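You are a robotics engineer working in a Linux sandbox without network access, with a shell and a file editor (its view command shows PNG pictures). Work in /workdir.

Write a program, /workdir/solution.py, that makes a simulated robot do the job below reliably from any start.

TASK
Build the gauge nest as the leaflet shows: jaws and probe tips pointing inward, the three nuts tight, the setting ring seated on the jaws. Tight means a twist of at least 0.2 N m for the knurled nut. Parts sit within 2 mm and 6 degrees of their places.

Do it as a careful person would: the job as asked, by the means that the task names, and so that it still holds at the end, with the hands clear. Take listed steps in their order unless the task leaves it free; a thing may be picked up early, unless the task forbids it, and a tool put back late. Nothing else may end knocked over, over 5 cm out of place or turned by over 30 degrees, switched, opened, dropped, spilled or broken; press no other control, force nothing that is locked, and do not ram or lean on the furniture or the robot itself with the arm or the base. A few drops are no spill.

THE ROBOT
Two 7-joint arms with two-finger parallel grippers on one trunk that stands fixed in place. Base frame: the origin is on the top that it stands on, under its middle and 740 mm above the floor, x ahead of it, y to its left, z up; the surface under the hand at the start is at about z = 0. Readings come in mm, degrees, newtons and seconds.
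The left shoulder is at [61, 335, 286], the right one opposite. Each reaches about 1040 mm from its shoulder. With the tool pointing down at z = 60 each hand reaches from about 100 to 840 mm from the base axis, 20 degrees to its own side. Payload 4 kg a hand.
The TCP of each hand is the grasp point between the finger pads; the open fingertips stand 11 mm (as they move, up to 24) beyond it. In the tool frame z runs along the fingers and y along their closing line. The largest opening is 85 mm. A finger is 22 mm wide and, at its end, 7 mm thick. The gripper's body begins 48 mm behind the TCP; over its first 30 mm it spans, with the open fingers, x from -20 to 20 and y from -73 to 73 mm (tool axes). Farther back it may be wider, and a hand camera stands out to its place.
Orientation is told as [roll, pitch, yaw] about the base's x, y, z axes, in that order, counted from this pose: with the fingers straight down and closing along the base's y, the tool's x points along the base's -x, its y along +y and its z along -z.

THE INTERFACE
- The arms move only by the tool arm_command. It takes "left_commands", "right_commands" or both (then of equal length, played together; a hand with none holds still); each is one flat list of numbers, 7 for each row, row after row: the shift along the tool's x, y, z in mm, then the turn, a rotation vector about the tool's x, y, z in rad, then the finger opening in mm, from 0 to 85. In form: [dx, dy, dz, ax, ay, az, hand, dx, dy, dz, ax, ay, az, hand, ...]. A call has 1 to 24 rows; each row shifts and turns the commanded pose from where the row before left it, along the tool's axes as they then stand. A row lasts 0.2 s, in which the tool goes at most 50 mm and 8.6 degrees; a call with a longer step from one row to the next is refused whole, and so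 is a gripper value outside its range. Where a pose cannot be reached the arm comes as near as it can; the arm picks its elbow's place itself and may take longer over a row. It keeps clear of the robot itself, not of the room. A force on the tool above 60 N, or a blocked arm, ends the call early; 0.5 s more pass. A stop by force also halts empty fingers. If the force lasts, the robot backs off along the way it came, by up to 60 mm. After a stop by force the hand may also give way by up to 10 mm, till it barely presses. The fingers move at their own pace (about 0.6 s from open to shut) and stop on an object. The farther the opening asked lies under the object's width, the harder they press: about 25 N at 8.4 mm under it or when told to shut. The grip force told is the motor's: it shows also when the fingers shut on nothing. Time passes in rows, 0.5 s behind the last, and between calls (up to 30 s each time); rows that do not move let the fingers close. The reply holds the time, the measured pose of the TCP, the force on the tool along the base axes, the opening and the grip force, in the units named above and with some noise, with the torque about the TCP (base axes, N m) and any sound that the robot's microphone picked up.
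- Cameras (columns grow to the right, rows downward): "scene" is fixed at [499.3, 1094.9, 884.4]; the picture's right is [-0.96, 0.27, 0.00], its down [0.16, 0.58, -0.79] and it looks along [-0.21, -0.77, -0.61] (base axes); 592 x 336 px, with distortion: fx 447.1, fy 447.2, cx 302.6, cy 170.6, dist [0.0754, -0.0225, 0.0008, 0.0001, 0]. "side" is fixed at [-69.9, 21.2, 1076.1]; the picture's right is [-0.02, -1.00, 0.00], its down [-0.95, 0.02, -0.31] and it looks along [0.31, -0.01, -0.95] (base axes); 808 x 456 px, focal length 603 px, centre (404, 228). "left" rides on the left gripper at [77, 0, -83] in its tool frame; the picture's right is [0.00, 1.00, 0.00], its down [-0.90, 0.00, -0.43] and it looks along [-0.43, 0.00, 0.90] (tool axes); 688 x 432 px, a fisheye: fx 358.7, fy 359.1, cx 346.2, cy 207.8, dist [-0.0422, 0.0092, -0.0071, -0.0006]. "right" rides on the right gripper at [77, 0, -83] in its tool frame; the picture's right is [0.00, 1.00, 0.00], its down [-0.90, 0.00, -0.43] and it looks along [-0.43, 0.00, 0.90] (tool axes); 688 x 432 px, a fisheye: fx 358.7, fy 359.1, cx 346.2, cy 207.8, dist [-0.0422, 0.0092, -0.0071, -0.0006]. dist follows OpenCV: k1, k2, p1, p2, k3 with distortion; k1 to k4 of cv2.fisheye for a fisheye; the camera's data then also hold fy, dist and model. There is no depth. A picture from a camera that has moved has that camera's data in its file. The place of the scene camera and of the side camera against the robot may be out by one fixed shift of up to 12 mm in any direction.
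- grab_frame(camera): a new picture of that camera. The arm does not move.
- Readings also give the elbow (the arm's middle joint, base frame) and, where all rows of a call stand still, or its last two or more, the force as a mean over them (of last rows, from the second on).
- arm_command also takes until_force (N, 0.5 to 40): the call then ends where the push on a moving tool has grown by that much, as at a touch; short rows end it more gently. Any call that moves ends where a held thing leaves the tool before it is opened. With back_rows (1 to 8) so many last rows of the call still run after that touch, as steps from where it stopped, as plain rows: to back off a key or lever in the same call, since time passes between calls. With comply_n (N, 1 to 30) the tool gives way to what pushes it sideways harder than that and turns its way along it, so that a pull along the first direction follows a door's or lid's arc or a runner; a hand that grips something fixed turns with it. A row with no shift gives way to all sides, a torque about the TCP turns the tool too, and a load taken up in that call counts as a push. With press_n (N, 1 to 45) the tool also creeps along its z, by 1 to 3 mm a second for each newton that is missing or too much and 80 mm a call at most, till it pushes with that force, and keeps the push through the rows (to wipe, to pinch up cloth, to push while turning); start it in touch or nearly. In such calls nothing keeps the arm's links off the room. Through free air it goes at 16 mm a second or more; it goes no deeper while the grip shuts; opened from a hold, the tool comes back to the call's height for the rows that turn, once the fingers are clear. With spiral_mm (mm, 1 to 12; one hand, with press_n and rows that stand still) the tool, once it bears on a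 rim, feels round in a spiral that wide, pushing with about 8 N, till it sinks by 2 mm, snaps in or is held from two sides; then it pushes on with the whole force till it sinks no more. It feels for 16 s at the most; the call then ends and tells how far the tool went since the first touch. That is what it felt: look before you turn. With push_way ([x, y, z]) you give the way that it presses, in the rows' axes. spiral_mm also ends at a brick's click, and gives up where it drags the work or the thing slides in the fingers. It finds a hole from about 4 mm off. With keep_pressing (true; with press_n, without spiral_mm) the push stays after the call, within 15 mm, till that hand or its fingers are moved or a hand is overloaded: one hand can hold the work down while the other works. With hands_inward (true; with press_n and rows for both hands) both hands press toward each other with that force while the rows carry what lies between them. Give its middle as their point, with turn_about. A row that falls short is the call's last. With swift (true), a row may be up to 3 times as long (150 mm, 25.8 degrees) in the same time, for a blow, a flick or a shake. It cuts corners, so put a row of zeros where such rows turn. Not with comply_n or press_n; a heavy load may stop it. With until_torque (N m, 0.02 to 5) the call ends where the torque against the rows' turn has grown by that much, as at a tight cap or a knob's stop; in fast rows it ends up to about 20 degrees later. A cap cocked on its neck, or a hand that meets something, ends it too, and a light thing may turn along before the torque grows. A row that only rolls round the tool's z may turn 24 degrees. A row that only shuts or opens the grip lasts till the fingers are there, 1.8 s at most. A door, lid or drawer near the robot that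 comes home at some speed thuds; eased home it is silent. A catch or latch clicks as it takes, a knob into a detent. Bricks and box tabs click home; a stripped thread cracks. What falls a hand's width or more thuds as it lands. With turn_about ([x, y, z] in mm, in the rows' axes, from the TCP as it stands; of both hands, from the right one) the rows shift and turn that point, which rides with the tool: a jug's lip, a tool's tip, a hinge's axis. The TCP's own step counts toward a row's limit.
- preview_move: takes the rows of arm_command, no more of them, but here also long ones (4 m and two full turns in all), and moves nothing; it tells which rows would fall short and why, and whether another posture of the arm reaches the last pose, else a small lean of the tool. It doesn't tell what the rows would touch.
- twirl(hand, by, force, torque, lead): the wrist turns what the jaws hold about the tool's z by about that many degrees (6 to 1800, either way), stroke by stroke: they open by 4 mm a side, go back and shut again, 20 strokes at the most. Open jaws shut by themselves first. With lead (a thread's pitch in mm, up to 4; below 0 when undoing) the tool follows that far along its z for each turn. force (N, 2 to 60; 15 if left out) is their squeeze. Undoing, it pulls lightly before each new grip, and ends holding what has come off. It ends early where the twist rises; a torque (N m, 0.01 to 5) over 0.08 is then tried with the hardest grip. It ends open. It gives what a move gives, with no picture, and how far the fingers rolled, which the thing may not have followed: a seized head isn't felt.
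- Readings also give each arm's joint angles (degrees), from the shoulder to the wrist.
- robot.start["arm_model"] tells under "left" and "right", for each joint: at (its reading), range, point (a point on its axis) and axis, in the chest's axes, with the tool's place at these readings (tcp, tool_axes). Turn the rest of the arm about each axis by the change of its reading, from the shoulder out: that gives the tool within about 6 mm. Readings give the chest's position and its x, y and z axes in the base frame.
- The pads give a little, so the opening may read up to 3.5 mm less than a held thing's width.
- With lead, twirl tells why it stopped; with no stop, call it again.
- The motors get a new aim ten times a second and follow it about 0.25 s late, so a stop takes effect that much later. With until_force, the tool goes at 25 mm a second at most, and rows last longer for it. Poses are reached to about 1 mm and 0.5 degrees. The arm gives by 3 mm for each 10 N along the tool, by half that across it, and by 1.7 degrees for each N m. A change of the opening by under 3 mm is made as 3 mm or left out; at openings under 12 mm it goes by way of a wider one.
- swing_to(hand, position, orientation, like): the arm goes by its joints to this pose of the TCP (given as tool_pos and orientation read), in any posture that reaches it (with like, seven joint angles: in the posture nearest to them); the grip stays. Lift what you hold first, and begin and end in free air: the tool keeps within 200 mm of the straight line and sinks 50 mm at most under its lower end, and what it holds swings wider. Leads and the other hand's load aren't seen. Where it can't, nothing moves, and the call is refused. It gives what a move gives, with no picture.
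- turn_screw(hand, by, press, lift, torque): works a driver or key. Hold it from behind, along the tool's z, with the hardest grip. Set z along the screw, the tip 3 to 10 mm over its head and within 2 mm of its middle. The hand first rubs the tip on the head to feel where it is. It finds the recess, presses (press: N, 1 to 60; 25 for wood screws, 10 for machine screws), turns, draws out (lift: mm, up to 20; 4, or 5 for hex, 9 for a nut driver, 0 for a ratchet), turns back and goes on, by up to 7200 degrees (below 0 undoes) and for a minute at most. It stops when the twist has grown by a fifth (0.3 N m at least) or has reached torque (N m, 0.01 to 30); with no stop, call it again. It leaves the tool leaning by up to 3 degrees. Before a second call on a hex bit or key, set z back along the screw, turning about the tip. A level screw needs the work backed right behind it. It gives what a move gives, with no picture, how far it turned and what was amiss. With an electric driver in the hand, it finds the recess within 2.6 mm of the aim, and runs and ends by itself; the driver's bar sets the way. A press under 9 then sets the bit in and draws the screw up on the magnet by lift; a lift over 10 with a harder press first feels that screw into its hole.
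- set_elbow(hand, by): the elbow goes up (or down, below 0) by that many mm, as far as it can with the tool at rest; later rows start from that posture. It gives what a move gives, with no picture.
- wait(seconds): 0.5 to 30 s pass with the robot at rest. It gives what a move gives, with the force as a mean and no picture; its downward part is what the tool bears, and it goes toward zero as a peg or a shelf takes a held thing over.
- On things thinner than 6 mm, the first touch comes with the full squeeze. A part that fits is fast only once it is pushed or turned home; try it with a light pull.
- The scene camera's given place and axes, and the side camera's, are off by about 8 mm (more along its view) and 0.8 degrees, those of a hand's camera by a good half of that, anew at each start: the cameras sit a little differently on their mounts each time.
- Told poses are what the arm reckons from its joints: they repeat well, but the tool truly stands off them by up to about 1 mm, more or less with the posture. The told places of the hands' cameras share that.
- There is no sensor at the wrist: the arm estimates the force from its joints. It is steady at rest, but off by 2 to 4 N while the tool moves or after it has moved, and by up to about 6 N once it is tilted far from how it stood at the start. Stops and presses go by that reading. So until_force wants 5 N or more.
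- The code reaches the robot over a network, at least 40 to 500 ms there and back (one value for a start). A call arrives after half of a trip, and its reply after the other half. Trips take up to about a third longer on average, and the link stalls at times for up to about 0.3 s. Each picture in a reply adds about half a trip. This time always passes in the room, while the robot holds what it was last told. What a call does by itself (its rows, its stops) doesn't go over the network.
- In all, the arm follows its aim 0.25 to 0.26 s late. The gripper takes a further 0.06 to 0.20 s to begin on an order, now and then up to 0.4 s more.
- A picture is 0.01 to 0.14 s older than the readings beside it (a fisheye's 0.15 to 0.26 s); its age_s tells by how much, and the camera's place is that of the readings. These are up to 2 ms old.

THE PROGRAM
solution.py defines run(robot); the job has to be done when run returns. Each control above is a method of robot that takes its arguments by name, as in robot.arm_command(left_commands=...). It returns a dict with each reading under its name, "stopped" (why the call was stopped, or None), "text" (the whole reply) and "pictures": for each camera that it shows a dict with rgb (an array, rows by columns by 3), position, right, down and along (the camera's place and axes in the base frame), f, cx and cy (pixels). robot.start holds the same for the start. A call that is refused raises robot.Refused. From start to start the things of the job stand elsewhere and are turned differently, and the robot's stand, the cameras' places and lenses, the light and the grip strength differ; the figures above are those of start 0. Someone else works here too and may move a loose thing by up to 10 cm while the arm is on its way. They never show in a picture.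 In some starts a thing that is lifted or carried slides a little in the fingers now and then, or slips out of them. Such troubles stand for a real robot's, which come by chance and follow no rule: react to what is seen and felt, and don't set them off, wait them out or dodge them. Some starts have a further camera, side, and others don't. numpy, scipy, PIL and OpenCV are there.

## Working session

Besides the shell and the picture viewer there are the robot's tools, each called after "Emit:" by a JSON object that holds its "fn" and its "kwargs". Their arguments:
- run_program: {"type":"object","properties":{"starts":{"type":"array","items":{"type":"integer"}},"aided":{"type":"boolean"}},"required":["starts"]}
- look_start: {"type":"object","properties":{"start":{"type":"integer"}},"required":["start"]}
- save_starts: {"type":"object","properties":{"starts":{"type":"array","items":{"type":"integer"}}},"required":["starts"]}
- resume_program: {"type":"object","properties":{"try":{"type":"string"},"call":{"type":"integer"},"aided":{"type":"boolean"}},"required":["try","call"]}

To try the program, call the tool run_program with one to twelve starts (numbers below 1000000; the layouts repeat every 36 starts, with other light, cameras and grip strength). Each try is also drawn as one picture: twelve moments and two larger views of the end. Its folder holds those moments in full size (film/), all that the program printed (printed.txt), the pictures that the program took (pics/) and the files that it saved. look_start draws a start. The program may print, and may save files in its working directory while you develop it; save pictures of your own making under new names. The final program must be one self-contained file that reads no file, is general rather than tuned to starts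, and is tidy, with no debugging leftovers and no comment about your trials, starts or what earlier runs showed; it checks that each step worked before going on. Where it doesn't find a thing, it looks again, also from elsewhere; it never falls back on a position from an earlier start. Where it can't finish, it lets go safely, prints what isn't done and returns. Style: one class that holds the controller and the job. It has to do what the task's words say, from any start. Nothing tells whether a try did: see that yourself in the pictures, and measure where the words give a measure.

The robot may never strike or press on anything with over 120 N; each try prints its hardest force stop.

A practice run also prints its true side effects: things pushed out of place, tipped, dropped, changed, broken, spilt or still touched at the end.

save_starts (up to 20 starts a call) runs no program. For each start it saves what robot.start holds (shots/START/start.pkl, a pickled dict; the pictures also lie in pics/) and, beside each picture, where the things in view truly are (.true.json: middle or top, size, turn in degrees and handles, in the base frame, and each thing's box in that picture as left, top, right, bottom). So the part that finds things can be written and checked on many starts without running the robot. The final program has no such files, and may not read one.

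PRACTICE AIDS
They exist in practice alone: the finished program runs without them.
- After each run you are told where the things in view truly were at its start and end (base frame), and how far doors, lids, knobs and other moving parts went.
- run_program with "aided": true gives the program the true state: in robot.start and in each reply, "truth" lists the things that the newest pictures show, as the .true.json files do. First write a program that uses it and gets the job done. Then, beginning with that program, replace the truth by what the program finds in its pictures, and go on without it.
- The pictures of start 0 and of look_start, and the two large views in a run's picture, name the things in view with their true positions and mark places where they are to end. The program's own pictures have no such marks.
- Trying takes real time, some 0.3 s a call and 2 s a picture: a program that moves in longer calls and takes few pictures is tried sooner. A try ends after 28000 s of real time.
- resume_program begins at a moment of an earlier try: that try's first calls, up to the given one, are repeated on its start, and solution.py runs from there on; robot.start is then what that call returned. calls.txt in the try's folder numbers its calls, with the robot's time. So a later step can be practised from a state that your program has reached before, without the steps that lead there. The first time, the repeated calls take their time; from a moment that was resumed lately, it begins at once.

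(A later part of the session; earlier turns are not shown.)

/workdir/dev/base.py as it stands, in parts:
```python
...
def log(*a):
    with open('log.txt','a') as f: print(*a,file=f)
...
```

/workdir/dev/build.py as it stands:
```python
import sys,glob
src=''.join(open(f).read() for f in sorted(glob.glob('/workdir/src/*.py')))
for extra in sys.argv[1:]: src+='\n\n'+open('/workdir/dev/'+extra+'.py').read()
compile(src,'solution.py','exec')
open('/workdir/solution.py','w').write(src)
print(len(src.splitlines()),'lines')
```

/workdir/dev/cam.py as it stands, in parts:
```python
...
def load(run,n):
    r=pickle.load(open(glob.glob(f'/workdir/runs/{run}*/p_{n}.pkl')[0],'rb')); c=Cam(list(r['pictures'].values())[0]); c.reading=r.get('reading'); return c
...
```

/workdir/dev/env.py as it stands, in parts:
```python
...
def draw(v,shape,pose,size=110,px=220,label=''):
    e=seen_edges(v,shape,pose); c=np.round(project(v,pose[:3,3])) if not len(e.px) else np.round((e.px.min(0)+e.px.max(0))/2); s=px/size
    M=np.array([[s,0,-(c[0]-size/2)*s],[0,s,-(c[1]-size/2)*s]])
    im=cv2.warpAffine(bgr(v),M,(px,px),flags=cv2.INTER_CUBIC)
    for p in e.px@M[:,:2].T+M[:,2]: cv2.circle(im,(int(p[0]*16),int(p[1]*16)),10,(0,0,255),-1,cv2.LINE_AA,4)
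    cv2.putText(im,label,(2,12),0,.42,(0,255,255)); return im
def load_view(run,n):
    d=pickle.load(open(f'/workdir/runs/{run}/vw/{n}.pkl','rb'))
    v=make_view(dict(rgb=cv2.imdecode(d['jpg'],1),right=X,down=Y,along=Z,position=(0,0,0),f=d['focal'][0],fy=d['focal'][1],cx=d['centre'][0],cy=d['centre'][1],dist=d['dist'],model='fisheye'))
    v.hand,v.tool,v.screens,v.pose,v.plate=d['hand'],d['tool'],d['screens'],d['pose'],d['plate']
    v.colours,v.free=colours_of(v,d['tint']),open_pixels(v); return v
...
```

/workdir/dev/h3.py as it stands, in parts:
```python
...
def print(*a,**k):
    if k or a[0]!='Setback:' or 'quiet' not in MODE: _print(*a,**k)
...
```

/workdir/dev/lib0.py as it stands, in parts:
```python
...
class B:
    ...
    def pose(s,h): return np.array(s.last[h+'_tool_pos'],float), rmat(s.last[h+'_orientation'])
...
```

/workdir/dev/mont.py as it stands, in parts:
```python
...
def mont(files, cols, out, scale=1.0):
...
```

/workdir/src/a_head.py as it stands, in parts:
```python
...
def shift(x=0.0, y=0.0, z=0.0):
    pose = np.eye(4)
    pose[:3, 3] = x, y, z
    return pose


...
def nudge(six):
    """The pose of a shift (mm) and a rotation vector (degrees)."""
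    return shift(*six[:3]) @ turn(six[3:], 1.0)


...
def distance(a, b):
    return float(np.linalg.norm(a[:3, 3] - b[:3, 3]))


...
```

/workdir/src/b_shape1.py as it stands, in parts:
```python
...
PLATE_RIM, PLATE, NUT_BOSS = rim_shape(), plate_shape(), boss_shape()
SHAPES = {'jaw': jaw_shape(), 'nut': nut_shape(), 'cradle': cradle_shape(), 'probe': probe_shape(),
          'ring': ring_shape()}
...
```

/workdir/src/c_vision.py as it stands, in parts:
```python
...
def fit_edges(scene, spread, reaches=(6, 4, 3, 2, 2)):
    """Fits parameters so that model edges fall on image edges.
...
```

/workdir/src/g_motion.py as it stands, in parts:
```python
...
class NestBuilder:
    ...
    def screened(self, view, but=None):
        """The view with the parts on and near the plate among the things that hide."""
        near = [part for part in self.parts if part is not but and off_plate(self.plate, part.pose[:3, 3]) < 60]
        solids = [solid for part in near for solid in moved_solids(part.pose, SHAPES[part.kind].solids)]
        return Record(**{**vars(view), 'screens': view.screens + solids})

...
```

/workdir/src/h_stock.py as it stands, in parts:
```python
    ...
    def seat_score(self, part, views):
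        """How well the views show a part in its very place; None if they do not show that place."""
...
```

View /workdir/runs/041_start108/film.png

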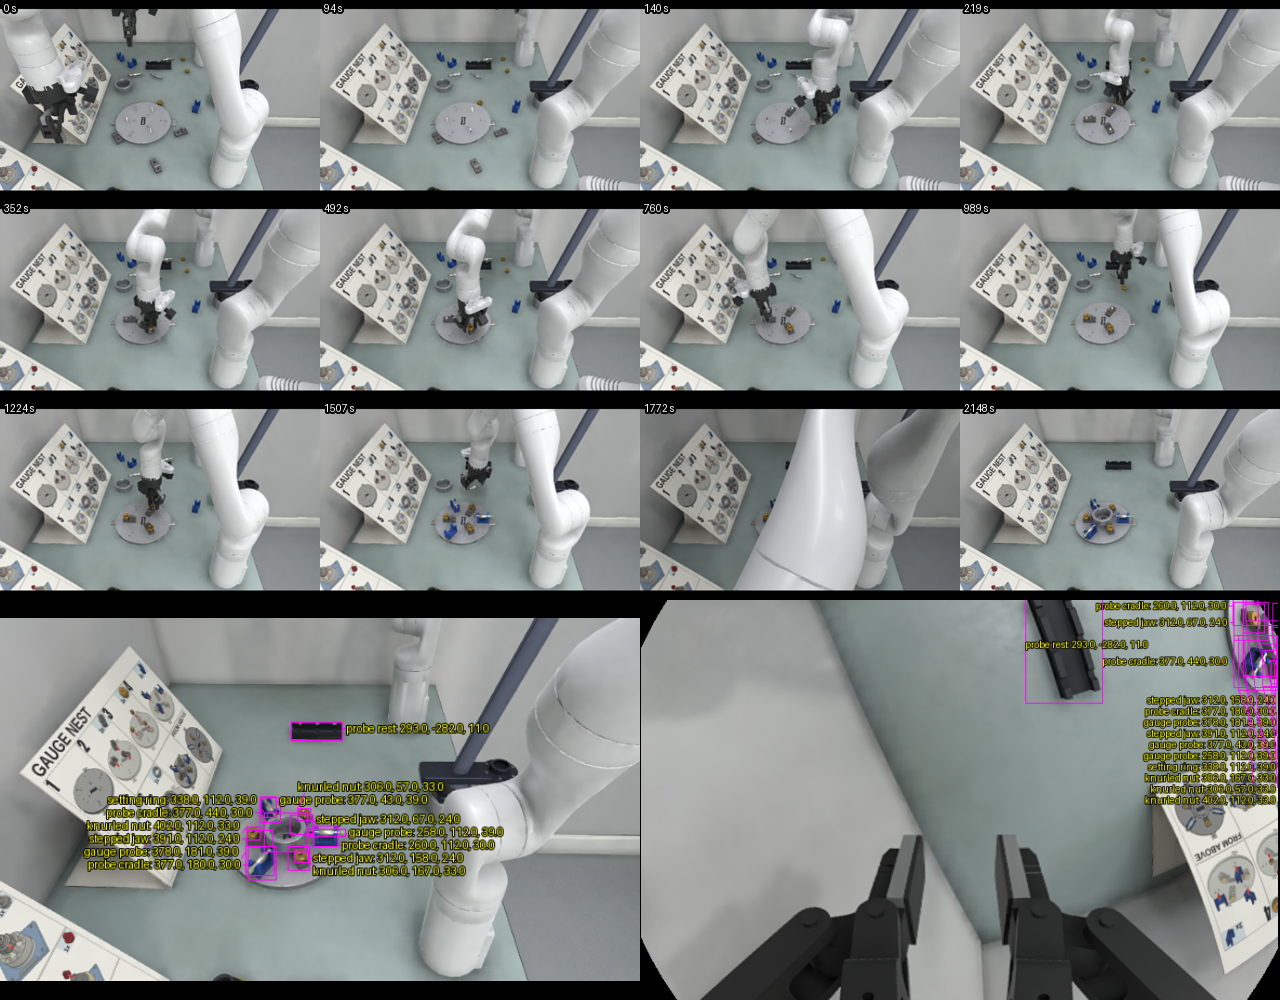

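```bash
cd /workdir && for d in runs/032_start*; do echo -n "$d: "; tac $d/log.txt | awk '/release/{exit} /sits/{printf "%s%s ", substr($4,1,1), $5}'; echo; done; sed -n 1335,1381p final_041.py; sed -n 340,452p final_041.py; sed -n 209,237p final_041.py
```

```text
runs/032_start78: r0.76 p0.74 p0.67 p0.76 c0.83 c0.84 c0.79 r0.72 
runs/032_start79: r0.8 p0.8 p0.74 p0.75 c0.86 c0.85 c0.82 r0.85 
runs/032_start80: r0.79 p0.73 p0.62 p0.75 c0.84 c0.88 c0.8 r0.78 
runs/032_start81: r0.84 p0.7 p0.68 p0.7 c0.84 c0.82 c0.79 r0.82 
runs/032_start82: p0.67 r0.82 p0.68 p0.69 c0.81 c0.83 c0.81 p0.67 p0.48 p0.66 c0.8 c0.83 c0.81 r0.68 
runs/032_start83: r0.81 p0.7 p0.63 p0.76 c0.79 c0.78 c0.81 r0.72 
runs/032_start84: r0.75 p0.58 p0.59 p0.64 c0.74 c0.71 c0.79 r0.68 
runs/032_start85: r0.8 p0.68 p0.68 p0.65 c0.83 c0.77 c0.75 r0.68 
runs/032_start86: r0.77 p0.57 p0.65 p0.66 c0.76 c0.78 c0.77 r0.79 
runs/032_start87: r0.77 p0.64 p0.57 p0.67 c0.8 c0.8 c0.83 r0.73 
        return None

    # ---- looking

    def study(self, hand, view):
        view.hand, view.tool = hand, self.tool(hand)
        view.pose = view.tool @ self.mount[hand]
        view.screens = moved_solids(view.tool, finger_screens(self.width(hand))) + self.pillars
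        view.colours, view.free = colours_of(view, self.tint[hand]), open_pixels(view)
        return view

    def look(self):
        self.send([STILL])
        return self.study(self.hand, make_view(self.robot.grab_frame(camera=self.hand)['pictures'][self.hand]))

    def screened(self, view, but=None):
        """The view with the parts on and near the plate among the things that hide."""
        near = [part for part in self.parts if part is not but and off_plate(self.plate, part.pose[:3, 3]) < 60]
        solids = [solid for part in near for solid in moved_solids(part.pose, SHAPES[part.kind].solids)]
        return Record(**{**vars(view), 'screens': view.screens + solids})

    def inspect(self, point, reach, unlike=(), aside=0.0):
        """Goes to look at a point, if it can from another side than the given views; None if it cannot go."""
        options, mount = [], self.mount[self.hand]
        for yaw, pitch, share in itertools.product(range(0, 360, 30), (0, 17, -15), (1.0, 0.8)):
            tool = turn(Z, yaw) @ turn(Y, pitch) @ DOWN
            tool[:3, 3] = point - carry(tool @ mount, share * reach * unit(np.array([aside, -0.15, 1])))
            if hidden(point[None] + 5 * Z, (tool @ mount)[:3, 3], self.pillars)[0]:
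                continue
            if found := self.posture(self.hand, tool, margin=25):
                alike = sum(max(0, 100 - angle_between(view.tool, tool)) for view in unlike)
                options.append((found.cost + 0.5 * abs(pitch) + 100 * (1 - share) + 2 * alike, found.joints, tool))
        for _, joints, tool in sorted(options, key=lambda option: option[0])[:5]:
            if self.route(joints):
                self.travel(joints, tool)
                view = self.look()
                self.chart([view])
                return view
        return None

    def examine(self, point, reach, unlike):
        """Goes to look at a point with the hand in use, or else with the other one; None if neither can go."""
        if view := self.inspect(point, reach, unlike):
            return view
        self.use(OTHER[self.hand])
        return self.inspect(point, reach, unlike)



def hidden(points, eye, solids):
    """Which points a convex solid hides from the eye."""
    out = np.zeros(len(points), bool)
    for solid in solids:
        depth = points @ solid[:, :3].T + solid[:, 3]
        slope = (eye @ solid[:, :3].T + solid[:, 3]) - depth
        cross = -depth / np.where(np.abs(slope) < 1e-9, 1e-9, slope)
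        enter = np.where(slope < 0, cross, 0.0).max(1)
        leave = np.where(slope >= 0, cross, 1.0).min(1)
        out |= np.maximum(enter, 0.0) < np.minimum(leave, 1.0)
    return out


def moved_solids(pose, solids):
    back = inverse(pose)
    return [solid @ back for solid in solids]


def contour(shape, eye):
    """Points and directions on the shape's edges and on the flanks of its round rods, seen from eye."""
    points, tangents = [shape.points], [shape.tangents]
    for start, axis, radius, stations in shape.rods:
        across = eye - start - axis * ((eye - start) @ axis)
        lean = min(radius / max(np.linalg.norm(across), 1e-6), 1.0)
        across = unit(across)
        for side in (-1, 1):
            flank = radius * (lean * across + side * np.sqrt(1 - lean ** 2) * np.cross(axis, across))
            points.append(start + flank + stations[:, None] * axis)
            tangents.append(np.tile(axis, (len(stations), 1)))
    return np.vstack(points), np.vstack(tangents)


def seen_edges(view, shape, pose):
    """The visible contour of a shape at a pose: indices, points, pixels and pixel normals."""
    to_camera = inverse(view.pose) @ pose
    eye = inverse(to_camera)[:3, 3]
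    points, tangents = contour(shape, eye)
    q = carry(to_camera, points)
    px = pixels(view, q)
    along = pixels(view, q + 0.1 * tangents @ to_camera[:3, :3].T) - px
    scale = 0.1 * view.focal[0] / np.linalg.norm(q, axis=1)
    own = np.flatnonzero((np.linalg.norm(along, axis=1) > 0.25 * scale) & ~hidden(points, eye, shape.solids))
    index = own[in_picture(view, px[own])]
    index = index[~hidden(carry(pose, points[index]), view.pose[:3, 3], view.screens)]
    return Record(index=index, points=points[index], px=px[index], share=len(index) / max(len(own), 1),
                  normals=unit(along[index])[:, ::-1] * [1, -1])


def match_edges(view, px, normals, reach):
    """For each pixel: how far along its normal the best image edge lies, and how strong that is."""
    steps = np.arange(-reach - 1.0, reach + 1.01, 0.5)
    sideways = normals[:, ::-1] * [1, -1]
    line = px[:, None] + steps[None, :, None] * normals[:, None]
    profile = sum(sample(view.image, line + k * sideways[:, None]) for k in (-1.2, 0, 1.2)) / 3
    slope = np.linalg.norm(profile[:, 2:] - profile[:, :-2], axis=2)
    slope *= 80 / (12 + profile.mean((1, 2)))[:, None]
    before, here, after = slope[:, :-2], slope[:, 1:-1], slope[:, 2:]
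    steps = steps[2:-2]
    worth = np.sqrt(here) * np.exp(-0.5 * (steps / (0.7 * reach)) ** 2) * (here >= before) * (here >= after)
    rows, best = np.arange(len(px)), worth.argmax(1)
    a, b, c = before[rows, best], here[rows, best], after[rows, best]
    offset = steps[best] + 0.25 * np.clip((a - c) / np.minimum(a - 2 * b + c, -1e-6), -1, 1)
    return offset, np.where(worth[rows, best] > 0, b, 0.0)


def edge_support(view, shape, pose):
    """The share of a shape's visible edges that the picture bears out."""
    edges = seen_edges(view, shape, pose)
    if len(edges.px) < 12:
        return 0.0
    offset, strength = match_edges(view, edges.px, edges.normals, 2)
    return float(np.mean(ramp(strength, 2, 10) * (np.abs(offset) < 1.2)))


def fit_edges(scene, spread, reaches=(6, 4, 3, 2, 2)):
    """Fits parameters so that model edges fall on image edges.

    scene(x) lists (view, shape, pose); x starts at zero, and spread says how far it is expected to go.
    Gives x, and the share of the visible model edges that the pictures bear out.
    """
    x, weak = np.zeros(len(spread)), 1.0 / np.square(spread)
    support = 0.0
    for reach in reaches:
        sights = scene(x)
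        edges = [seen_edges(*sight) for sight in sights]
        if sum(len(e.px) for e in edges) < 12:
            return x, 0.0

        def drift(sights_now):
            out = []
            for (view, shape, pose), e in zip(sights_now, edges):
                to_camera = inverse(view.pose) @ pose
                points = contour(shape, inverse(to_camera)[:3, 3])[0][e.index]
                out.append(((pixels(view, carry(to_camera, points)) - e.px) * e.normals).sum(1))
            return np.concatenate(out)

        matches = [match_edges(sight[0], e.px, e.normals, reach) for sight, e in zip(sights, edges) if len(e.px)]
        offset, strength = (np.concatenate(part) for part in zip(*matches))
        jacobian = np.column_stack([drift(scene(x + 1e-3 * d)) / 1e-3 for d in np.eye(len(x))])
        trust = ramp(strength, 2, 10)
        step = np.zeros(len(x))
        for width in (0.6, 0.4, 0.3, 0.25):
            weight = trust / (1 + ((offset - jacobian @ step) / (width * reach)) ** 2) ** 2
            normal = jacobian.T @ (jacobian * weight[:, None]) + np.diag(weak)
            step = np.linalg.solve(normal, jacobian.T @ (weight * offset) - weak * x)
        x = x + step
        support = float(np.mean(trust * (np.abs(offset - jacobian @ step) < 1.0)))
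    return x, support


# ---------------------------------------------------------------- arms
def cradle_shape():
    shape, half, end, inner, floor = new_shape(), 11.8, 22.85, 14.85, 12.0
    post = [(half, 35.2), (7.3, 35.2), (4.3, 31.3), (4.3, 23.3)]
    fork = post + [(-y, z) for y, z in post[::-1]]
    for side in (-1, 1):
        add_loop(shape, np.array([(side * end, y, z) for y, z in fork + [(-half, 0), (half, 0)]]))
        add_loop(shape, np.array([(side * inner, y, z) for y, z in fork + [(-half, floor), (half, floor)]]))
        for y, z in fork:
            add_line(shape, (side * inner, y, z), (side * end, y, z))
        add_line(shape, (-end, side * half, 0), (end, side * half, 0))
        add_line(shape, (-inner, side * half, floor), (inner, side * half, floor))
        for z in (0, floor):
            add_circle(shape, (side * CRADLE_HOLES, 0, z), Z, 2.95, 0.8)
        add_solid(shape, box_corners((side * inner, side * end), (-half, half), (0, 23.3)))
        for flank in (-1, 1):
            add_solid(shape, [(side * x, flank * y, z) for x in (inner, end)
                              for y, z in post[:3] + [(4.3, 0), (half, 0)]])
    add_solid(shape, box_corners((-end, end), (-half, half), (0, floor)))
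    return shape


def probe_shape():
    shape = new_shape()
    for start, end, radius, ends in ((-35.6, -26.5, 5.4, (0, 1)), (-26.5, -13.5, 3.75, ()),
                                     (-13.5, 13.5, 6.9, (0, 1)), (13.5, 25.7, 3.75, (1,)), (25.7, 33.2, 2.0, (1,))):
        add_rod(shape, (start, 0, 0), X, radius, end - start, ends=ends)
    return shape
```

```bash
cd /workdir && for s in 103 108; do echo == $s; grep -n grab runs/041_start$s/calls.txt | tail -42 | awk '{printf "%s ", $1}' | sed 's/[0-9]*://g'; echo; ls runs/041_start$s/pics | grep png | tail -45 | tr '\n' ' '; echo; done; cat runs/041_start108/pics/$(ls runs/041_start108/pics | grep json | tail -1); cat dev/mont.py
```

```text
== 103
612 621 627 631 639 645 650 659 662 665 668 672 689 698 704 710 719 725 729 742 750 756 759 764 781 789 795 800 809 812 815 818 821 824 827 830 834 850 859 865 868 871 
540_left.png 544_left.png 662_left.png 668_right.png 677_right.png 684_right.png 688_right.png 696_right.png 702_right.png 707_right.png 716_right.png 719_right.png 723_right.png 726_right.png 730_right.png 747_left.png 756_left.png 763_left.png 769_right.png 778_right.png 784_right.png 788_right.png 802_right.png 810_right.png 816_right.png 819_right.png 824_right.png 843_left.png 851_left.png 857_left.png 862_left.png 871_left.png 874_left.png 877_left.png 880_left.png 884_left.png 887_left.png 890_left.png 893_left.png 897_left.png 913_left.png 922_left.png 928_left.png 931_left.png 934_left.png 
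== 108
761 764 767 770 773 777 780 784 787 790 795 800 804 807 810 814 818 821 824 827 830 833 836 840 844 847 850 854 858 863 868 872 875 878 881 884 887 890 894 898 902 905 
810_left.png 813_left.png 817_left.png 820_left.png 823_left.png 826_left.png 829_left.png 832_left.png 836_left.png 839_left.png 843_left.png 846_left.png 850_left.png 855_left.png 860_left.png 864_left.png 867_left.png 870_left.png 874_left.png 878_left.png 882_left.png 885_left.png 888_left.png 891_left.png 894_left.png 897_left.png 901_left.png 906_left.png 909_left.png 912_left.png 916_left.png 920_left.png 925_left.png 930_left.png 934_right.png 937_right.png 940_right.png 943_right.png 947_right.png 950_right.png 953_right.png 957_right.png 961_right.png 965_right.png 968_right.png 
{"position": [414.2, 248.0, 257.6], "right": [0.8681, -0.4965, -0.0052], "down": [-0.4456, -0.7838, 0.4325], "along": [-0.2188, -0.373, -0.9017], "f": 358.7, "cx": 346.2, "cy": 207.8, "fy": 359.1, "dist": [-0.0422, 0.0092, -0.0071, -0.0006], "model": "fisheye", "age_s": 0.234}import sys, cv2, numpy as np
def mont(files, cols, out, scale=1.0):
    ims=[cv2.imread(f) if isinstance(f,str) else f for f in files]
    ims=[i for i in ims if i is not None]
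    h=max(i.shape[0] for i in ims); w=max(i.shape[1] for i in ims)
    rows=(len(ims)+cols-1)//cols
    M=np.zeros((rows*h,cols*w,3),np.uint8)
    for k,i in enumerate(ims):
        M[k//cols*h:k//cols*h+i.shape[0],k%cols*w:k%cols*w+i.shape[1]]=i
    if scale!=1: M=cv2.resize(M,None,fx=scale,fy=scale,interpolation=cv2.INTER_AREA if scale<1 else cv2.INTER_CUBIC)
    cv2.imwrite(out,M)
if __name__=='__main__':
    mont(sys.argv[4:],int(sys.argv[1]),sys.argv[3],float(sys.argv[2]))
```

```bash
cd /workdir && python3 dev/build.py base h3
```

```text
2228 lines
```

Emit:
{"fn": "run_program", "kwargs": {"starts": [103,108], "aided": true}}

```text
start 103: the program ran to its end; ended at 1672 s after 812 calls; force stops 0; side effects: none; picture: runs/043_start103/film.png
truly, at the start (base frame, mm): stepped jaw middle [195.0, -141.0, 12.0], turned -178.0 degrees; probe cradle middle [335.0, -396.0, 18.0], turned -120.0 degrees; gauge probe middle [25.0, -431.0, 7.0], turned 84.0 degrees; stepped jaw middle [224.0, -3.0, 12.0], turned -104.0 degrees; probe cradle middle [118.0, -644.0, 18.0], turned -99.0 degrees; gauge probe middle [145.0, -499.0, 7.0], turned 131.0 degrees; stepped jaw middle [389.0, -109.0, 12.0], turned -34.0 degrees; probe cradle middle [298.0, -562.0, 18.0], turned -22.0 degrees; gauge probe middle [350.0, -693.0, 7.0], turned 3.0 degrees; setting ring middle [234.0, -402.0, 13.0], turned 85.0 degrees; knurled nut middle [413.0, -508.0, 7.0], turned 125.0 degrees; knurled nut middle [99.0, -777.0, 7.0], turned -92.0 degrees; knurled nut middle [283.0, -790.0, 7.0], turned -134.0 degrees; leaflet middle [576.0, -346.0, 133.0], turned -90.0 degrees; rubber boot middle [343.0, 78.0, 35.0], turned 180.0 degrees; probe rest middle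 [243.0, -632.0, 11.0], turned -90.0 degrees
truly, at the end (base frame, mm): stepped jaw middle [262.0, -284.0, 24.0], turned -121.0 degrees; probe cradle middle [327.0, -305.0, 30.0], turned -60.0 degrees; gauge probe middle [208.0, -238.0, 39.0], turned 180.0 degrees; stepped jaw middle [262.0, -193.0, 24.0], turned 120.0 degrees; probe cradle middle [210.0, -238.0, 30.0], turned 0.0 degrees; gauge probe middle [327.0, -306.0, 39.0], turned -60.0 degrees; stepped jaw middle [340.0, -238.0, 24.0], turned 0.0 degrees; probe cradle middle [327.0, -170.0, 30.0], turned 60.0 degrees; gauge probe middle [328.0, -168.0, 39.0], turned 60.0 degrees; setting ring middle [288.0, -239.0, 39.0], turned 40.0 degrees; knurled nut middle [352.0, -238.0, 33.0], turned 152.0 degrees; knurled nut middle [256.0, -294.0, 33.0], turned 72.0 degrees; knurled nut middle [256.0, -183.0, 33.0], turned -31.0 degrees; ball cage middle [318.0, 460.0, 9.0], turned -98.0 degrees; dust plug middle [263.0, 545.0, 15.0], turned 180.0 degrees; outer race middle [213.0, 460.0, 13.0], turned -78.0 degrees
The gauge nest is built.

start 108: the program ran to its end; ended at 2129 s after 924 calls; force stops 0; side effects: none; picture: runs/043_start108/film.png
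truly, at the start (base frame, mm): stepped jaw middle [427.0, 194.0, 12.0], turned 126.0 degrees; probe cradle middle [431.0, -289.0, 18.0], turned 56.0 degrees; gauge probe middle [246.0, -345.0, 7.0], turned -158.0 degrees; stepped jaw middle [192.0, 165.0, 12.0], turned 24.0 degrees; probe cradle middle [500.0, -348.0, 18.0], turned 125.0 degrees; gauge probe middle [406.0, -203.0, 7.0], turned -166.0 degrees; stepped jaw middle [279.0, 307.0, 12.0], turned -60.0 degrees; probe cradle middle [124.0, 32.0, 18.0], turned 70.0 degrees; gauge probe middle [301.0, -191.0, 7.0], turned 147.0 degrees; setting ring middle [449.0, -109.0, 13.0], turned 128.0 degrees; knurled nut middle [275.0, 3.0, 7.0], turned -21.0 degrees; knurled nut middle [163.0, -347.0, 7.0], turned -158.0 degrees; knurled nut middle [147.0, -235.0, 7.0], turned -50.0 degrees; rubber boot middle [393.0, 428.0, 35.0], turned -180.0 degrees; steel ball middle [297.0, 417.0, 16.0], turned -180.0 degrees; leaflet middle [587.0, 600.0, 133.0], turned -90.0 degrees
truly, at the end (base frame, mm): stepped jaw middle [312.0, 157.0, 24.0], turned 120.0 degrees; probe cradle middle [377.0, 180.0, 30.0], turned -121.0 degrees; gauge probe middle [377.0, 181.0, 39.0], turned 59.0 degrees; stepped jaw middle [391.0, 112.0, 24.0], turned 0.0 degrees; probe cradle middle [260.0, 112.0, 30.0], turned 180.0 degrees; gauge probe middle [377.0, 43.0, 39.0], turned -60.0 degrees; stepped jaw middle [312.0, 66.0, 24.0], turned -120.0 degrees; probe cradle middle [377.0, 44.0, 30.0], turned 120.0 degrees; gauge probe middle [258.0, 113.0, 39.0], turned 180.0 degrees; setting ring middle [338.0, 112.0, 39.0], turned 143.0 degrees; knurled nut middle [306.0, 167.0, 33.0], turned 6.0 degrees; knurled nut middle [402.0, 112.0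, 33.0], turned -22.0 degrees; knurled nut middle [306.0, 57.0, 33.0], turned 52.0 degrees; probe rest middle [293.0, -282.0, 11.0], turned -90.0 degrees; ball cage middle [368.0, 810.0, 9.0], turned -98.0 degrees; inner race middle [400.0, 725.0, 17.0], turned -70.0 degrees
The gauge nest is built.
```

```bash
cd /workdir; grep SETBACK runs/043_start103/log.txt; echo; grep -E "SETBACK| sits | release" runs/043_start108/log.txt | tail -32 | cut -c1-120; echo;  tac runs/043_start103/log.txt | awk '/release/{exit} /sits/{printf "%s%s ", substr($4,1,1), $5}'
```

```text
[31 83s] SETBACK a jaw slipped out of the fingers
[397 866s] SETBACK no way to grasp a nut
[652 1373s] SETBACK no way to grasp a probe
[686 1434s] SETBACK no way to grasp a probe
[785 1613s] SETBACK a cradle has left its seat
[797 1637s] SETBACK a probe has left its seat

[736 1622s]  release [375.  46.  38.] 2
[740 1626s]  sits probe 0.71
[743 1631s] SETBACK no way to grasp a probe
[746 1644s] SETBACK no way to grasp a probe
[760 1692s]  release [300. -80.   7.] None
[777 1728s]  release [378. 179.  39.] 0
[781 1732s]  sits probe 0.66
[796 1758s]  release [339. 111.  26.] 0
[800 1762s]  sits ring 0.64
[806 1774s]  sits cradle 0.79
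[806 1774s]  sits cradle 0.74
[806 1774s]  sits cradle 0.34
[806 1774s] SETBACK a cradle has left its seat
[812 1787s]  sits cradle 0.4
[815 1816s]  sits cradle 0.4
[818 1830s]  sits cradle 0.4
[897 2056s] SETBACK not found: a cradle
[904 2073s]  sits cradle 0.74
[910 2086s]  sits cradle 0.86
[910 2086s]  sits cradle 0.82
[910 2086s]  sits probe 0.67
[910 2086s]  sits probe 0.78
[910 2086s]  sits probe 0.48
[910 2086s] SETBACK a probe has left its seat
[916 2099s]  sits probe 0.63
[922 2112s]  sits cradle 0.81
[922 2112s]  sits cradle 0.82
[922 2112s]  sits probe 0.65
[922 2112s]  sits probe 0.77
[922 2112s]  sits ring 0.8
[922 2112s]  sits cradle 0.81
[922 2112s]  sits probe 0.75

p0.59 c0.84 r0.75 p0.75 p0.74 c0.83 c0.79 p0.68 p0.0 c0.8 c0.76 c0.83 c0.0 c0.81 r0.73 
```

```bash
cd /workdir && ls runs/043_start108/vw | sort -n | awk -F. '$1>795 && $1<925' | tr '\n' ' '; echo; ls runs/043_start103/vw | sort -n | tail -12 | tr '\n' ' '; echo; tail -45 runs/043_start103/log.txt | grep -v inspect | cut -c1-110; cat dev/env.py; sed -n 1,40p dev/why.py
```

```text
800.pkl 803.pkl 806.pkl 809.pkl 812.pkl 815.pkl 818.pkl 821.pkl 824.pkl 827.pkl 830.pkl 833.pkl 836.pkl 840.pkl 843.pkl 847.pkl 850.pkl 855.pkl 860.pkl 865.pkl 870.pkl 873.pkl 876.pkl 879.pkl 882.pkl 885.pkl 889.pkl 893.pkl 897.pkl 901.pkl 904.pkl 907.pkl 910.pkl 913.pkl 916.pkl 919.pkl 922.pkl 
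773.pkl 779.pkl 782.pkl 785.pkl 788.pkl 791.pkl 794.pkl 797.pkl 800.pkl 803.pkl 806.pkl 809.pkl 
[739 1546s]   touch [ 208.3 -237.7   57.3] w 13.7
[739 1546s]  lower True [-0.1 -0.3  0.6  0.   0.3  0.1]
[739 1546s]  release [ 208. -237.   39.] 1
[743 1550s]  sits probe 0.74
[743 1550s] PICK left ring [ 233. -400.    0.] tilt 8 w 80 cost 38 MOVE
[748 1560s]  refine ring [1.7 1.6 0.  0.  0.  0. ] 1.38
[752 1567s]  lifted F [ 1.  1. -4.] Mz 0.11 w 79.6 err [ 0.2  0.4 -0.9] 
[756 1576s]  release [ 120. -160.    0.] None
[760 1580s] PICK left ring [ 120. -160.    0.] tilt 0 w 80 cost 38 seat 0
[764 1583s]  refine ring [0.2 0.9 0.  0.  0.  0. ] 1.18
[768 1590s]  lifted F [ 0.  0. -4.] Mz 0.12 w 79.6 err [-0.1  0.5 -0. ] 
[773 1595s]  hold [ 0.2  0.5  0.6  0.  -0.1 -0. ] sup 0.74
[773 1595s]  plate [ 1.3  1.4  0.3 -0.   0.   0. ] sup 0.98
[775 1598s]   touch [ 287.2 -238.    49.6] w 79.6
[775 1598s]  lower True [-0.  -0.4  0.1 -0.  -0.1  0.1]
[775 1598s]  release [ 287. -237.   26.] 0
[779 1602s]  sits ring 0.73
[785 1613s]  sits cradle 0.81
[785 1613s]  sits cradle 0.0
[785 1613s] SETBACK a cradle has left its seat
[791 1625s]  sits cradle 0.83
[797 1637s]  sits cradle 0.76
[797 1637s]  sits cradle 0.8
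[797 1637s]  sits probe 0.0
[797 1637s] SETBACK a probe has left its seat
[803 1649s]  sits probe 0.68
[809 1660s]  sits cradle 0.79
[809 1660s]  sits cradle 0.83
[809 1660s]  sits probe 0.74
[809 1660s]  sits probe 0.75
[809 1660s]  sits ring 0.75
[809 1660s]  sits cradle 0.84
[809 1660s]  sits probe 0.59
[812 1672s] park left [311. 475. 320.] [ 52.7 -13.8  69.5 107.7  13.1  77.5 163.1]
[812 1672s] END [] cpu 94.559204684
import sys,glob,pickle,json,time,os
_src=''.join(open(f).read() for f in sorted(glob.glob('/workdir/src/*.py'))); open('/workdir/dev/all.py','w').write(_src); exec(compile(_src,'/workdir/dev/all.py','exec'))
exec(open('/workdir/dev/base.py').read())
sys.path.insert(0,'/workdir/dev')
from mont import mont
from cam import start,truth
LAY=json.load(open('/workdir/dev/layouts.json'))
def tool_of(r,h):
    T=shift(*r[h+'_tool_pos']); T[:3,:3]=Rotation.from_euler('xyz',r[h+'_orientation'],degrees=True).as_matrix(); return T@DOWN
def bgr(v): return np.ascontiguousarray(v.rgb[...,::-1])
def load_survey(path):
    D=pickle.load(open(glob.glob(f'/workdir/runs/{path}/survey.pkl')[0],'rb')); V=[]
    for d in D['views']:
        v=make_view(dict(rgb=d['rgb'],right=X,down=Y,along=Z,position=(0,0,0),f=d['focal'][0],fy=d['focal'][1],cx=d['centre'][0],cy=d['centre'][1],dist=d['dist'],model='fisheye'))
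        v.hand,v.tool,v.screens=d['hand'],d['tool'],d['screens']; v.pose=v.tool@D['mount'][v.hand]
        v.colours,v.free=colours_of(v,D['tint'][v.hand]),open_pixels(v); V.append(v)
    D['views']=V; return Record(**D)
def true_parts(i): return [Record(kind=NAMES[t['name']],pose=true_pose(t),seat=None) for t in LAY[str(i%36)]['things'] if t['name'] in NAMES]
def draw(v,shape,pose,size=110,px=220,label=''):
    e=seen_edges(v,shape,pose); c=np.round(project(v,pose[:3,3])) if not len(e.px) else np.round((e.px.min(0)+e.px.max(0))/2); s=px/size
    M=np.array([[s,0,-(c[0]-size/2)*s],[0,s,-(c[1]-size/2)*s]])
    im=cv2.warpAffine(bgr(v),M,(px,px),flags=cv2.INTER_CUBIC)
    for p in e.px@M[:,:2].T+M[:,2]: cv2.circle(im,(int(p[0]*16),int(p[1]*16)),10,(0,0,255),-1,cv2.LINE_AA,4)
    cv2.putText(im,label,(2,12),0,.42,(0,255,255)); return im
def load_view(run,n):
    d=pickle.load(open(f'/workdir/runs/{run}/vw/{n}.pkl','rb'))
    v=make_view(dict(rgb=cv2.imdecode(d['jpg'],1),right=X,down=Y,along=Z,position=(0,0,0),f=d['focal'][0],fy=d['focal'][1],cx=d['centre'][0],cy=d['centre'][1],dist=d['dist'],model='fisheye'))
    v.hand,v.tool,v.screens,v.pose,v.plate=d['hand'],d['tool'],d['screens'],d['pose'],d['plate']
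    v.colours,v.free=colours_of(v,d['tint']),open_pixels(v); return v
def offline(path):
    """A saved state of a run, with moves that only change the readings."""
    g=dict(globals()); g['__name__']='x'; src=open('/workdir/dev/plan.py').read(); exec(src[src.index('class Fake'):src.index('def why')],g)
    class Off(g['Fake']):
        update_relief=NestBuilder.update_relief
    import zlib
    b=Off.__new__(Off); vars(b).update(pickle.loads(zlib.decompress(open('/workdir/runs/'+path,'rb').read())))
    b.reading,b.views,b.phantoms,b.ev,b.dq={**b.last,'stopped':None},[],[],[],0
    for p in b.parts: p.views=[]
    b.refused={h:[] for h in HANDS}; b.misses=getattr(b,'misses',[]); b.robot=Record(Refused=KeyError)
    b.update_relief(); return b
def show_map(b,out='v/a.png',x=(-100,760),y=None,scale=1.0):
    y=y or (b.plate[1,3]-740,b.plate[1,3]+460); H=b.relief[...,0].astype(float)
    im=cv2.applyColorMap(np.clip(255*np.sqrt(H/280),0,255).astype(np.uint8),cv2.COLORMAP_JET); im[H==0]=(40,40,40); im[H>1000]=255
    (i0,i1),(j0,j1)=cells_of(np.array([(x[0],y[0]),(x[1],y[1])],float)); im=im[i0:i1,j0:j1][::-1,::-1]
    im=cv2.resize(im,None,fx=scale,fy=scale,interpolation=cv2.INTER_NEAREST); out and cv2.imwrite(out,im); return im
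__name__='x'; exec(open('/workdir/dev/crop.py').read())
def why(b,p):
    R=b.relief_without(p); G=moving_grasps(p.kind,p.pose,R); G0=moving_grasps(p.kind,p.pose,0*R)
    o=f'{p.kind} {p.pose[:3,3].round()} {p.pose[2,:3].round(2)} fit {len(fitting_grasps(p.kind,p.pose,R))} mv {len(G)}/{len(G0)}'
    for h in HANDS:
        ik=[postures(b.arms[h],g.pose@g.hold)[0] for g in G]
        best=max([b.clearance(h,q,False).max() for q in ik if len(q)],default=-99)
        o+=f' | {h[0]}: ik {sum(len(q)>0 for q in ik)} gap {best:.0f} pick {sum(bool(b.pick_plan(h,p,g)) for g in G)}'
    return o
def last_state(run): return run+'/st/%d.pz'%max(int(f[:-3]) for f in os.listdir(f'/workdir/runs/{run}/st'))
```

```bash
cd /workdir && cat > dev/t10.py <<'EOF'
exec(open('/workdir/dev/env.py').read())
def parts_of(run,n): return pickle.load(open(f'/workdir/runs/{run}/vw/{n}.pkl','rb'))['parts']
rows=[]
for run,ns in (('043_start108',(803,806)),('043_start108',(907,910)),('043_start103',(782,785)),('043_start103',(794,797))):
    V=[load_view(run,n) for n in ns]; b=NestBuilder.__new__(NestBuilder); b.parts=parts_of(run,ns[-1]); b.plate=V[-1].plate
    S=[(b.seat_score(p,V),k) for k,p in enumerate(b.parts) if p.kind in('cradle','probe','ring')]
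    print(run,[(b.parts[k].kind,round(s,2)) for s,k in S])
    p=b.parts[min(S)[1]]
    for v in V:
        x,sup=fit_edges(lambda x:[(b.screened(v),PLATE,b.plate@nudge(x))],(1,1,.4,.15,.15,.4),(4,3,2,2))
        sv=b.screened(v,p); y,s2=fit_edges(lambda x:[(sv,SHAPES[p.kind],p.pose@nudge(x))],(2,2,2,3,3,3),(4,3,2,2))
        print('  plate',x.round(1),round(sup,2),'part',y.round(1),round(s2,2))
        rows.append(draw(sv,SHAPES[p.kind],p.pose,size=110,px=300,label=f'{run[-3:]} {p.kind}'))
mont(rows,4,'v/a.png')
EOF
python3 dev/t10.py
```

```text
043_start108 [('cradle', np.float64(0.79)), ('cradle', np.float64(0.74)), ('cradle', np.float64(0.34)), ('probe', np.float64(0.55)), ('probe', np.float64(0.43)), ('probe', np.float64(0.64)), ('ring', np.float64(0.71))]
  plate [ 1.9 -1.5  0.1  0.  -0.  -0.2] 0.92 part [-0.9 -0.8  0.1 -0.6  1.5 -1. ] 0.43
  plate [ 1.3 -1.  -0.1  0.  -0.1 -0.1] 0.98 part [ 0.2  2.8 -0.7  7.3 -3.2  2.3] 0.4
043_start108 [('cradle', np.float64(0.86)), ('cradle', np.float64(0.82)), ('probe', np.float64(0.67)), ('probe', np.float64(0.78)), ('probe', np.float64(0.48)), ('ring', np.float64(0.76)), ('cradle', np.float64(0.8))]
  plate [-0.2 -0.2 -0.5 -0.   0.   0.1] 0.95 part [ 0.3  0.5 -0.5 -0.   0.2 -0.6] 0.53
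  plate [-0.1  0.  -0.8  0.   0.1 -0.2] 0.96 part [ 1.3 -0.4 -0.4  0.  -1.5 -1.5] 0.47
043_start103 [('cradle', np.float64(0.81)), ('cradle', np.float64(0.0)), ('cradle', np.float64(0.82)), ('probe', np.float64(0.55)), ('probe', np.float64(0.77)), ('probe', np.float64(0.74)), ('ring', np.float64(0.71))]
  plate [ 1.5  1.2 -0.3 -0.   0.  -0.1] 0.95 part [ 0.6 -1.9 -1.6  0.1  0.  -0.1] 0.82
  plate [ 1.9  1.1 -0.4  0.1  0.  -0.1] 0.98 part [-0.4  1.5 -0.4  1.4  0.3 -0.4] 0.44
043_start103 [('cradle', np.float64(0.76)), ('cradle', np.float64(0.8)), ('probe', np.float64(0.0)), ('probe', np.float64(0.68)), ('probe', np.float64(0.62)), ('ring', np.float64(0.76)), ('cradle', np.float64(0.85))]
  plate [ 1.6  0.9 -0.1 -0.   0.  -0.1] 0.95 part [ 0.5 -0.5 -0.9 -0.   1.   0.3] 0.55
  plate [ 2.   1.  -0.5  0.   0.  -0.2] 0.98 part [-0.4  0.4 -0.1 -0.   1.4 -0.1] 0.63
```

View /workdir/v/a.png

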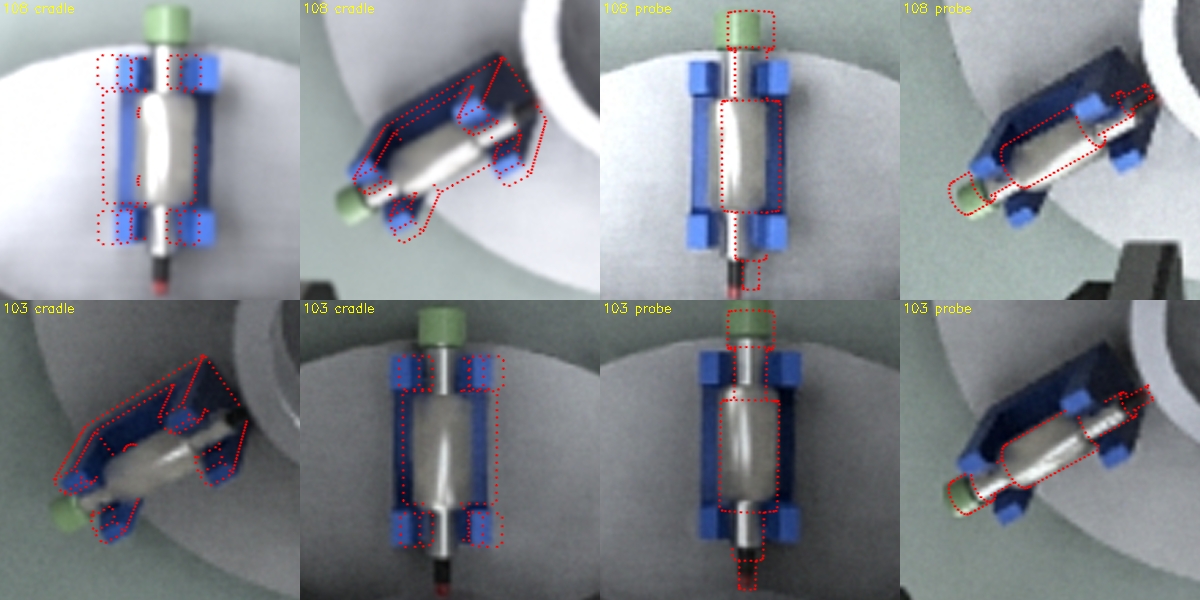

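```bash
cd /workdir && sed -n 1382,1424p final_041.py; sed -n 1574,1608p final_041.py; grep -n "self.plate\b *=\|self.plate," src/*.py | grep "=" | cut -c1-160
```

```text
    def calibrate(self):
        """Finds the camera's true place on the hand, and the first time the plate's pose, from three sides."""
        hand, views = self.hand, []
        for reach, aside in ((350, 0.4), (260, 0.0), (350, -0.4)):
            views += filter(None, [self.inspect(self.plate[:3, 3], reach, views, aside)])
        if not any(angle_between(a.tool, b.tool) > 70 for a, b in itertools.combinations(views, 2)):
            return False
        sights = [self.screened(view) for view in views]

        def fit(shape, mount, pose, reaches):
            def unpack(x):
                return mount @ nudge(x[:6]), shift(*x[6:8]) @ pose @ turn(Z, x[8])

            def scene(x):
                camera, place = unpack(x)
                for view in sights:
                    view.pose = view.tool @ camera
                return [(view, shape, place) for view in sights]
            x, support = fit_edges(scene, (5, 5, 10, 0.8, 0.8, 0.8, 15, 15, 3), reaches)
            scene(x)
            return *unpack(x), support

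        mount, plate, _ = fit(PLATE_RIM, self.mount[hand], self.plate, (22, 16, 12, 8, 5, 3))
        if not self.calibrated:
            plate = max((plate @ turn(Z, yaw) for yaw in np.arange(0, 360, 1.5)),
                        key=lambda pose: sum(edge_support(view, PLATE, pose) for view in sights[:2]))
        mount, plate, support = fit(PLATE, mount, plate, (5, 4, 3, 2, 2))
        if support > 0.6:
            self.mount[hand], self.plate = mount, self.plate if self.calibrated else plate
            self.calibrated.add(hand)
            self.views += views
            self.redraw_map()
        return support > 0.6

    def sight_plate(self, view):
        """The plate's pose as this close view shows it, which takes out the arm's own error here."""
        view = self.screened(view)
        x, support = fit_edges(lambda x: [(view, PLATE, self.plate @ nudge(x))], (1, 1, 0.4, 0.15, 0.15, 0.4), (4, 3, 2, 2))
        return self.plate @ nudge(x) if support > 0.4 else self.plate

    # ---- the map

    def chart(self, views):
    def locate_plate(self):
        self.plate = find_plate(self.views, self.seen, self.bare)
        self.update_relief()
        if self.plate is not None and not self.calibrate():
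            self.plate = None
            self.update_relief()
        return self.plate is not None

    def search(self):
        """Looks for missing parts: from several sides where one was lost, then all around the plate with each hand."""
        def done(points):
            return (points[..., 0] < -70) | (off_plate(self.plate, points) > 700) | (not self.missing(SURE))
        views = []
        for reach in () if self.lost_at is None else (270, 270, 400, 400):
            views += filter(None, [self.inspect(self.lost_at, reach, views)])
            if len(views) < 2:
                continue
            self.check_free_seats(views[:2])
            for view, other in itertools.permutations(views[-2:]):
                for find in self.candidates(view, 0.2):
                    self.refine(find, other)
                    self.enter(find)
            self.update_relief()
            if not self.missing(SURE):
                return
        for hand in (self.hand, OTHER[self.hand]):
            if self.missing():
                self.use(hand)
                self.seen[:] = False
                for view in self.sweep(lambda: self.plate[:3, 3] if self.lost_at is None else self.lost_at, done):
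                    self.follow_up(view)
        if self.missing():
            self.patience -= 12
            raise Setback('not found: a ' + ', a '.join(self.missing()))

src/g_motion.py:23:        self.plate, self.parts, self.phantoms, self.held, self.lost_at = None, [], [], None, None
src/g_motion.py:225:        near = [part for part in self.parts if part is not but and off_plate(self.plate, part.pose[:3, 3]) < 60]
src/g_motion.py:277:        mount, plate, _ = fit(PLATE_RIM, self.mount[hand], self.plate, (22, 16, 12, 8, 5, 3))
src/g_motion.py:283:            self.mount[hand], self.plate = mount, self.plate if self.calibrated else plate
src/h_stock.py:76:        pose, score = fit_part([view], kind, part.pose, self.plate, reaches=(8, 5, 3, 2, 2))
src/h_stock.py:81:            resting, merit = fit_resting(view, kind, px, self.plate, traits.rests)
src/h_stock.py:129:        self.plate = find_plate(self.views, self.seen, self.bare)
src/h_stock.py:132:            self.plate = None
```

```bash
cd /workdir && cat > dev/t11.py <<'EOF'
exec(open('/workdir/dev/env.py').read())
import re
out=[]
for d in sorted(glob.glob('/workdir/runs/032_start*')+glob.glob('/workdir/runs/043_start*')):
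    run=d.split('/')[-1]; ns=[int(m) for m in re.findall(r'\[(\d+) \d+s\]  plate',open(d+'/log.txt').read())]
    worst=0; big=0; low=1; w3=0
    for n in ns:
        if not os.path.exists(f'{d}/vw/{n}.pkl'): continue
        v=load_view(run,n); b=NestBuilder.__new__(NestBuilder); b.parts=pickle.load(open(f'{d}/vw/{n}.pkl','rb'))['parts']; b.plate=v.plate
        s=b.screened(v)
        f=lambda P,sp,r:fit_edges(lambda x:[(s,PLATE,P@nudge(x))],(sp,sp,.4,.15,.15,.4),r)
        x,s1=f(b.plate,1,(4,3,2,2)); y,s2=f(b.plate,1.5,(8,5,3,2,2))
        worst=max(worst,np.abs(x-y).max()); big=max(big,np.hypot(*y[:2])); low=min(low,s2)
        a=np.random.rand()*7; P=b.plate@nudge(y)@shift(3.2*np.cos(a),3.2*np.sin(a))
        e=[distance(P@nudge(f(P,*k)[0]),b.plate@nudge(y)) for k in ((1,(4,3,2,2)),(1.5,(8,5,3,2,2)))]; out.append(e)
    print(run,len(ns),'diff %.2f offset %.1f low %.2f'%(worst,big,low))
out=np.array(out); print(len(out),(out>0.5).mean(0),out.max(0))
EOF
time python3 dev/t11.py
```

```text
032_start78 16 diff 0.24 offset 1.6 low 0.66
032_start79 17 diff 0.71 offset 1.9 low 0.41
032_start80 16 diff 0.36 offset 1.2 low 0.53
032_start81 16 diff 0.17 offset 1.1 low 0.52
032_start82 16 diff 0.15 offset 1.5 low 0.33
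032_start83 16 diff 0.35 offset 1.8 low 0.52
032_start84 16 diff 0.59 offset 1.6 low 0.60
032_start85 16 diff 0.03 offset 1.6 low 0.48
032_start86 16 diff 0.03 offset 1.1 low 0.57
032_start87 16 diff 0.05 offset 1.1 low 0.48
043_start103 16 diff 0.72 offset 2.1 low 0.44
043_start108 16 diff 0.55 offset 2.9 low 0.52
193 [0.65 0.04] [4.92 4.54]
real	0m48.700s
user	1m8.954s
sys	0m0.140s
```

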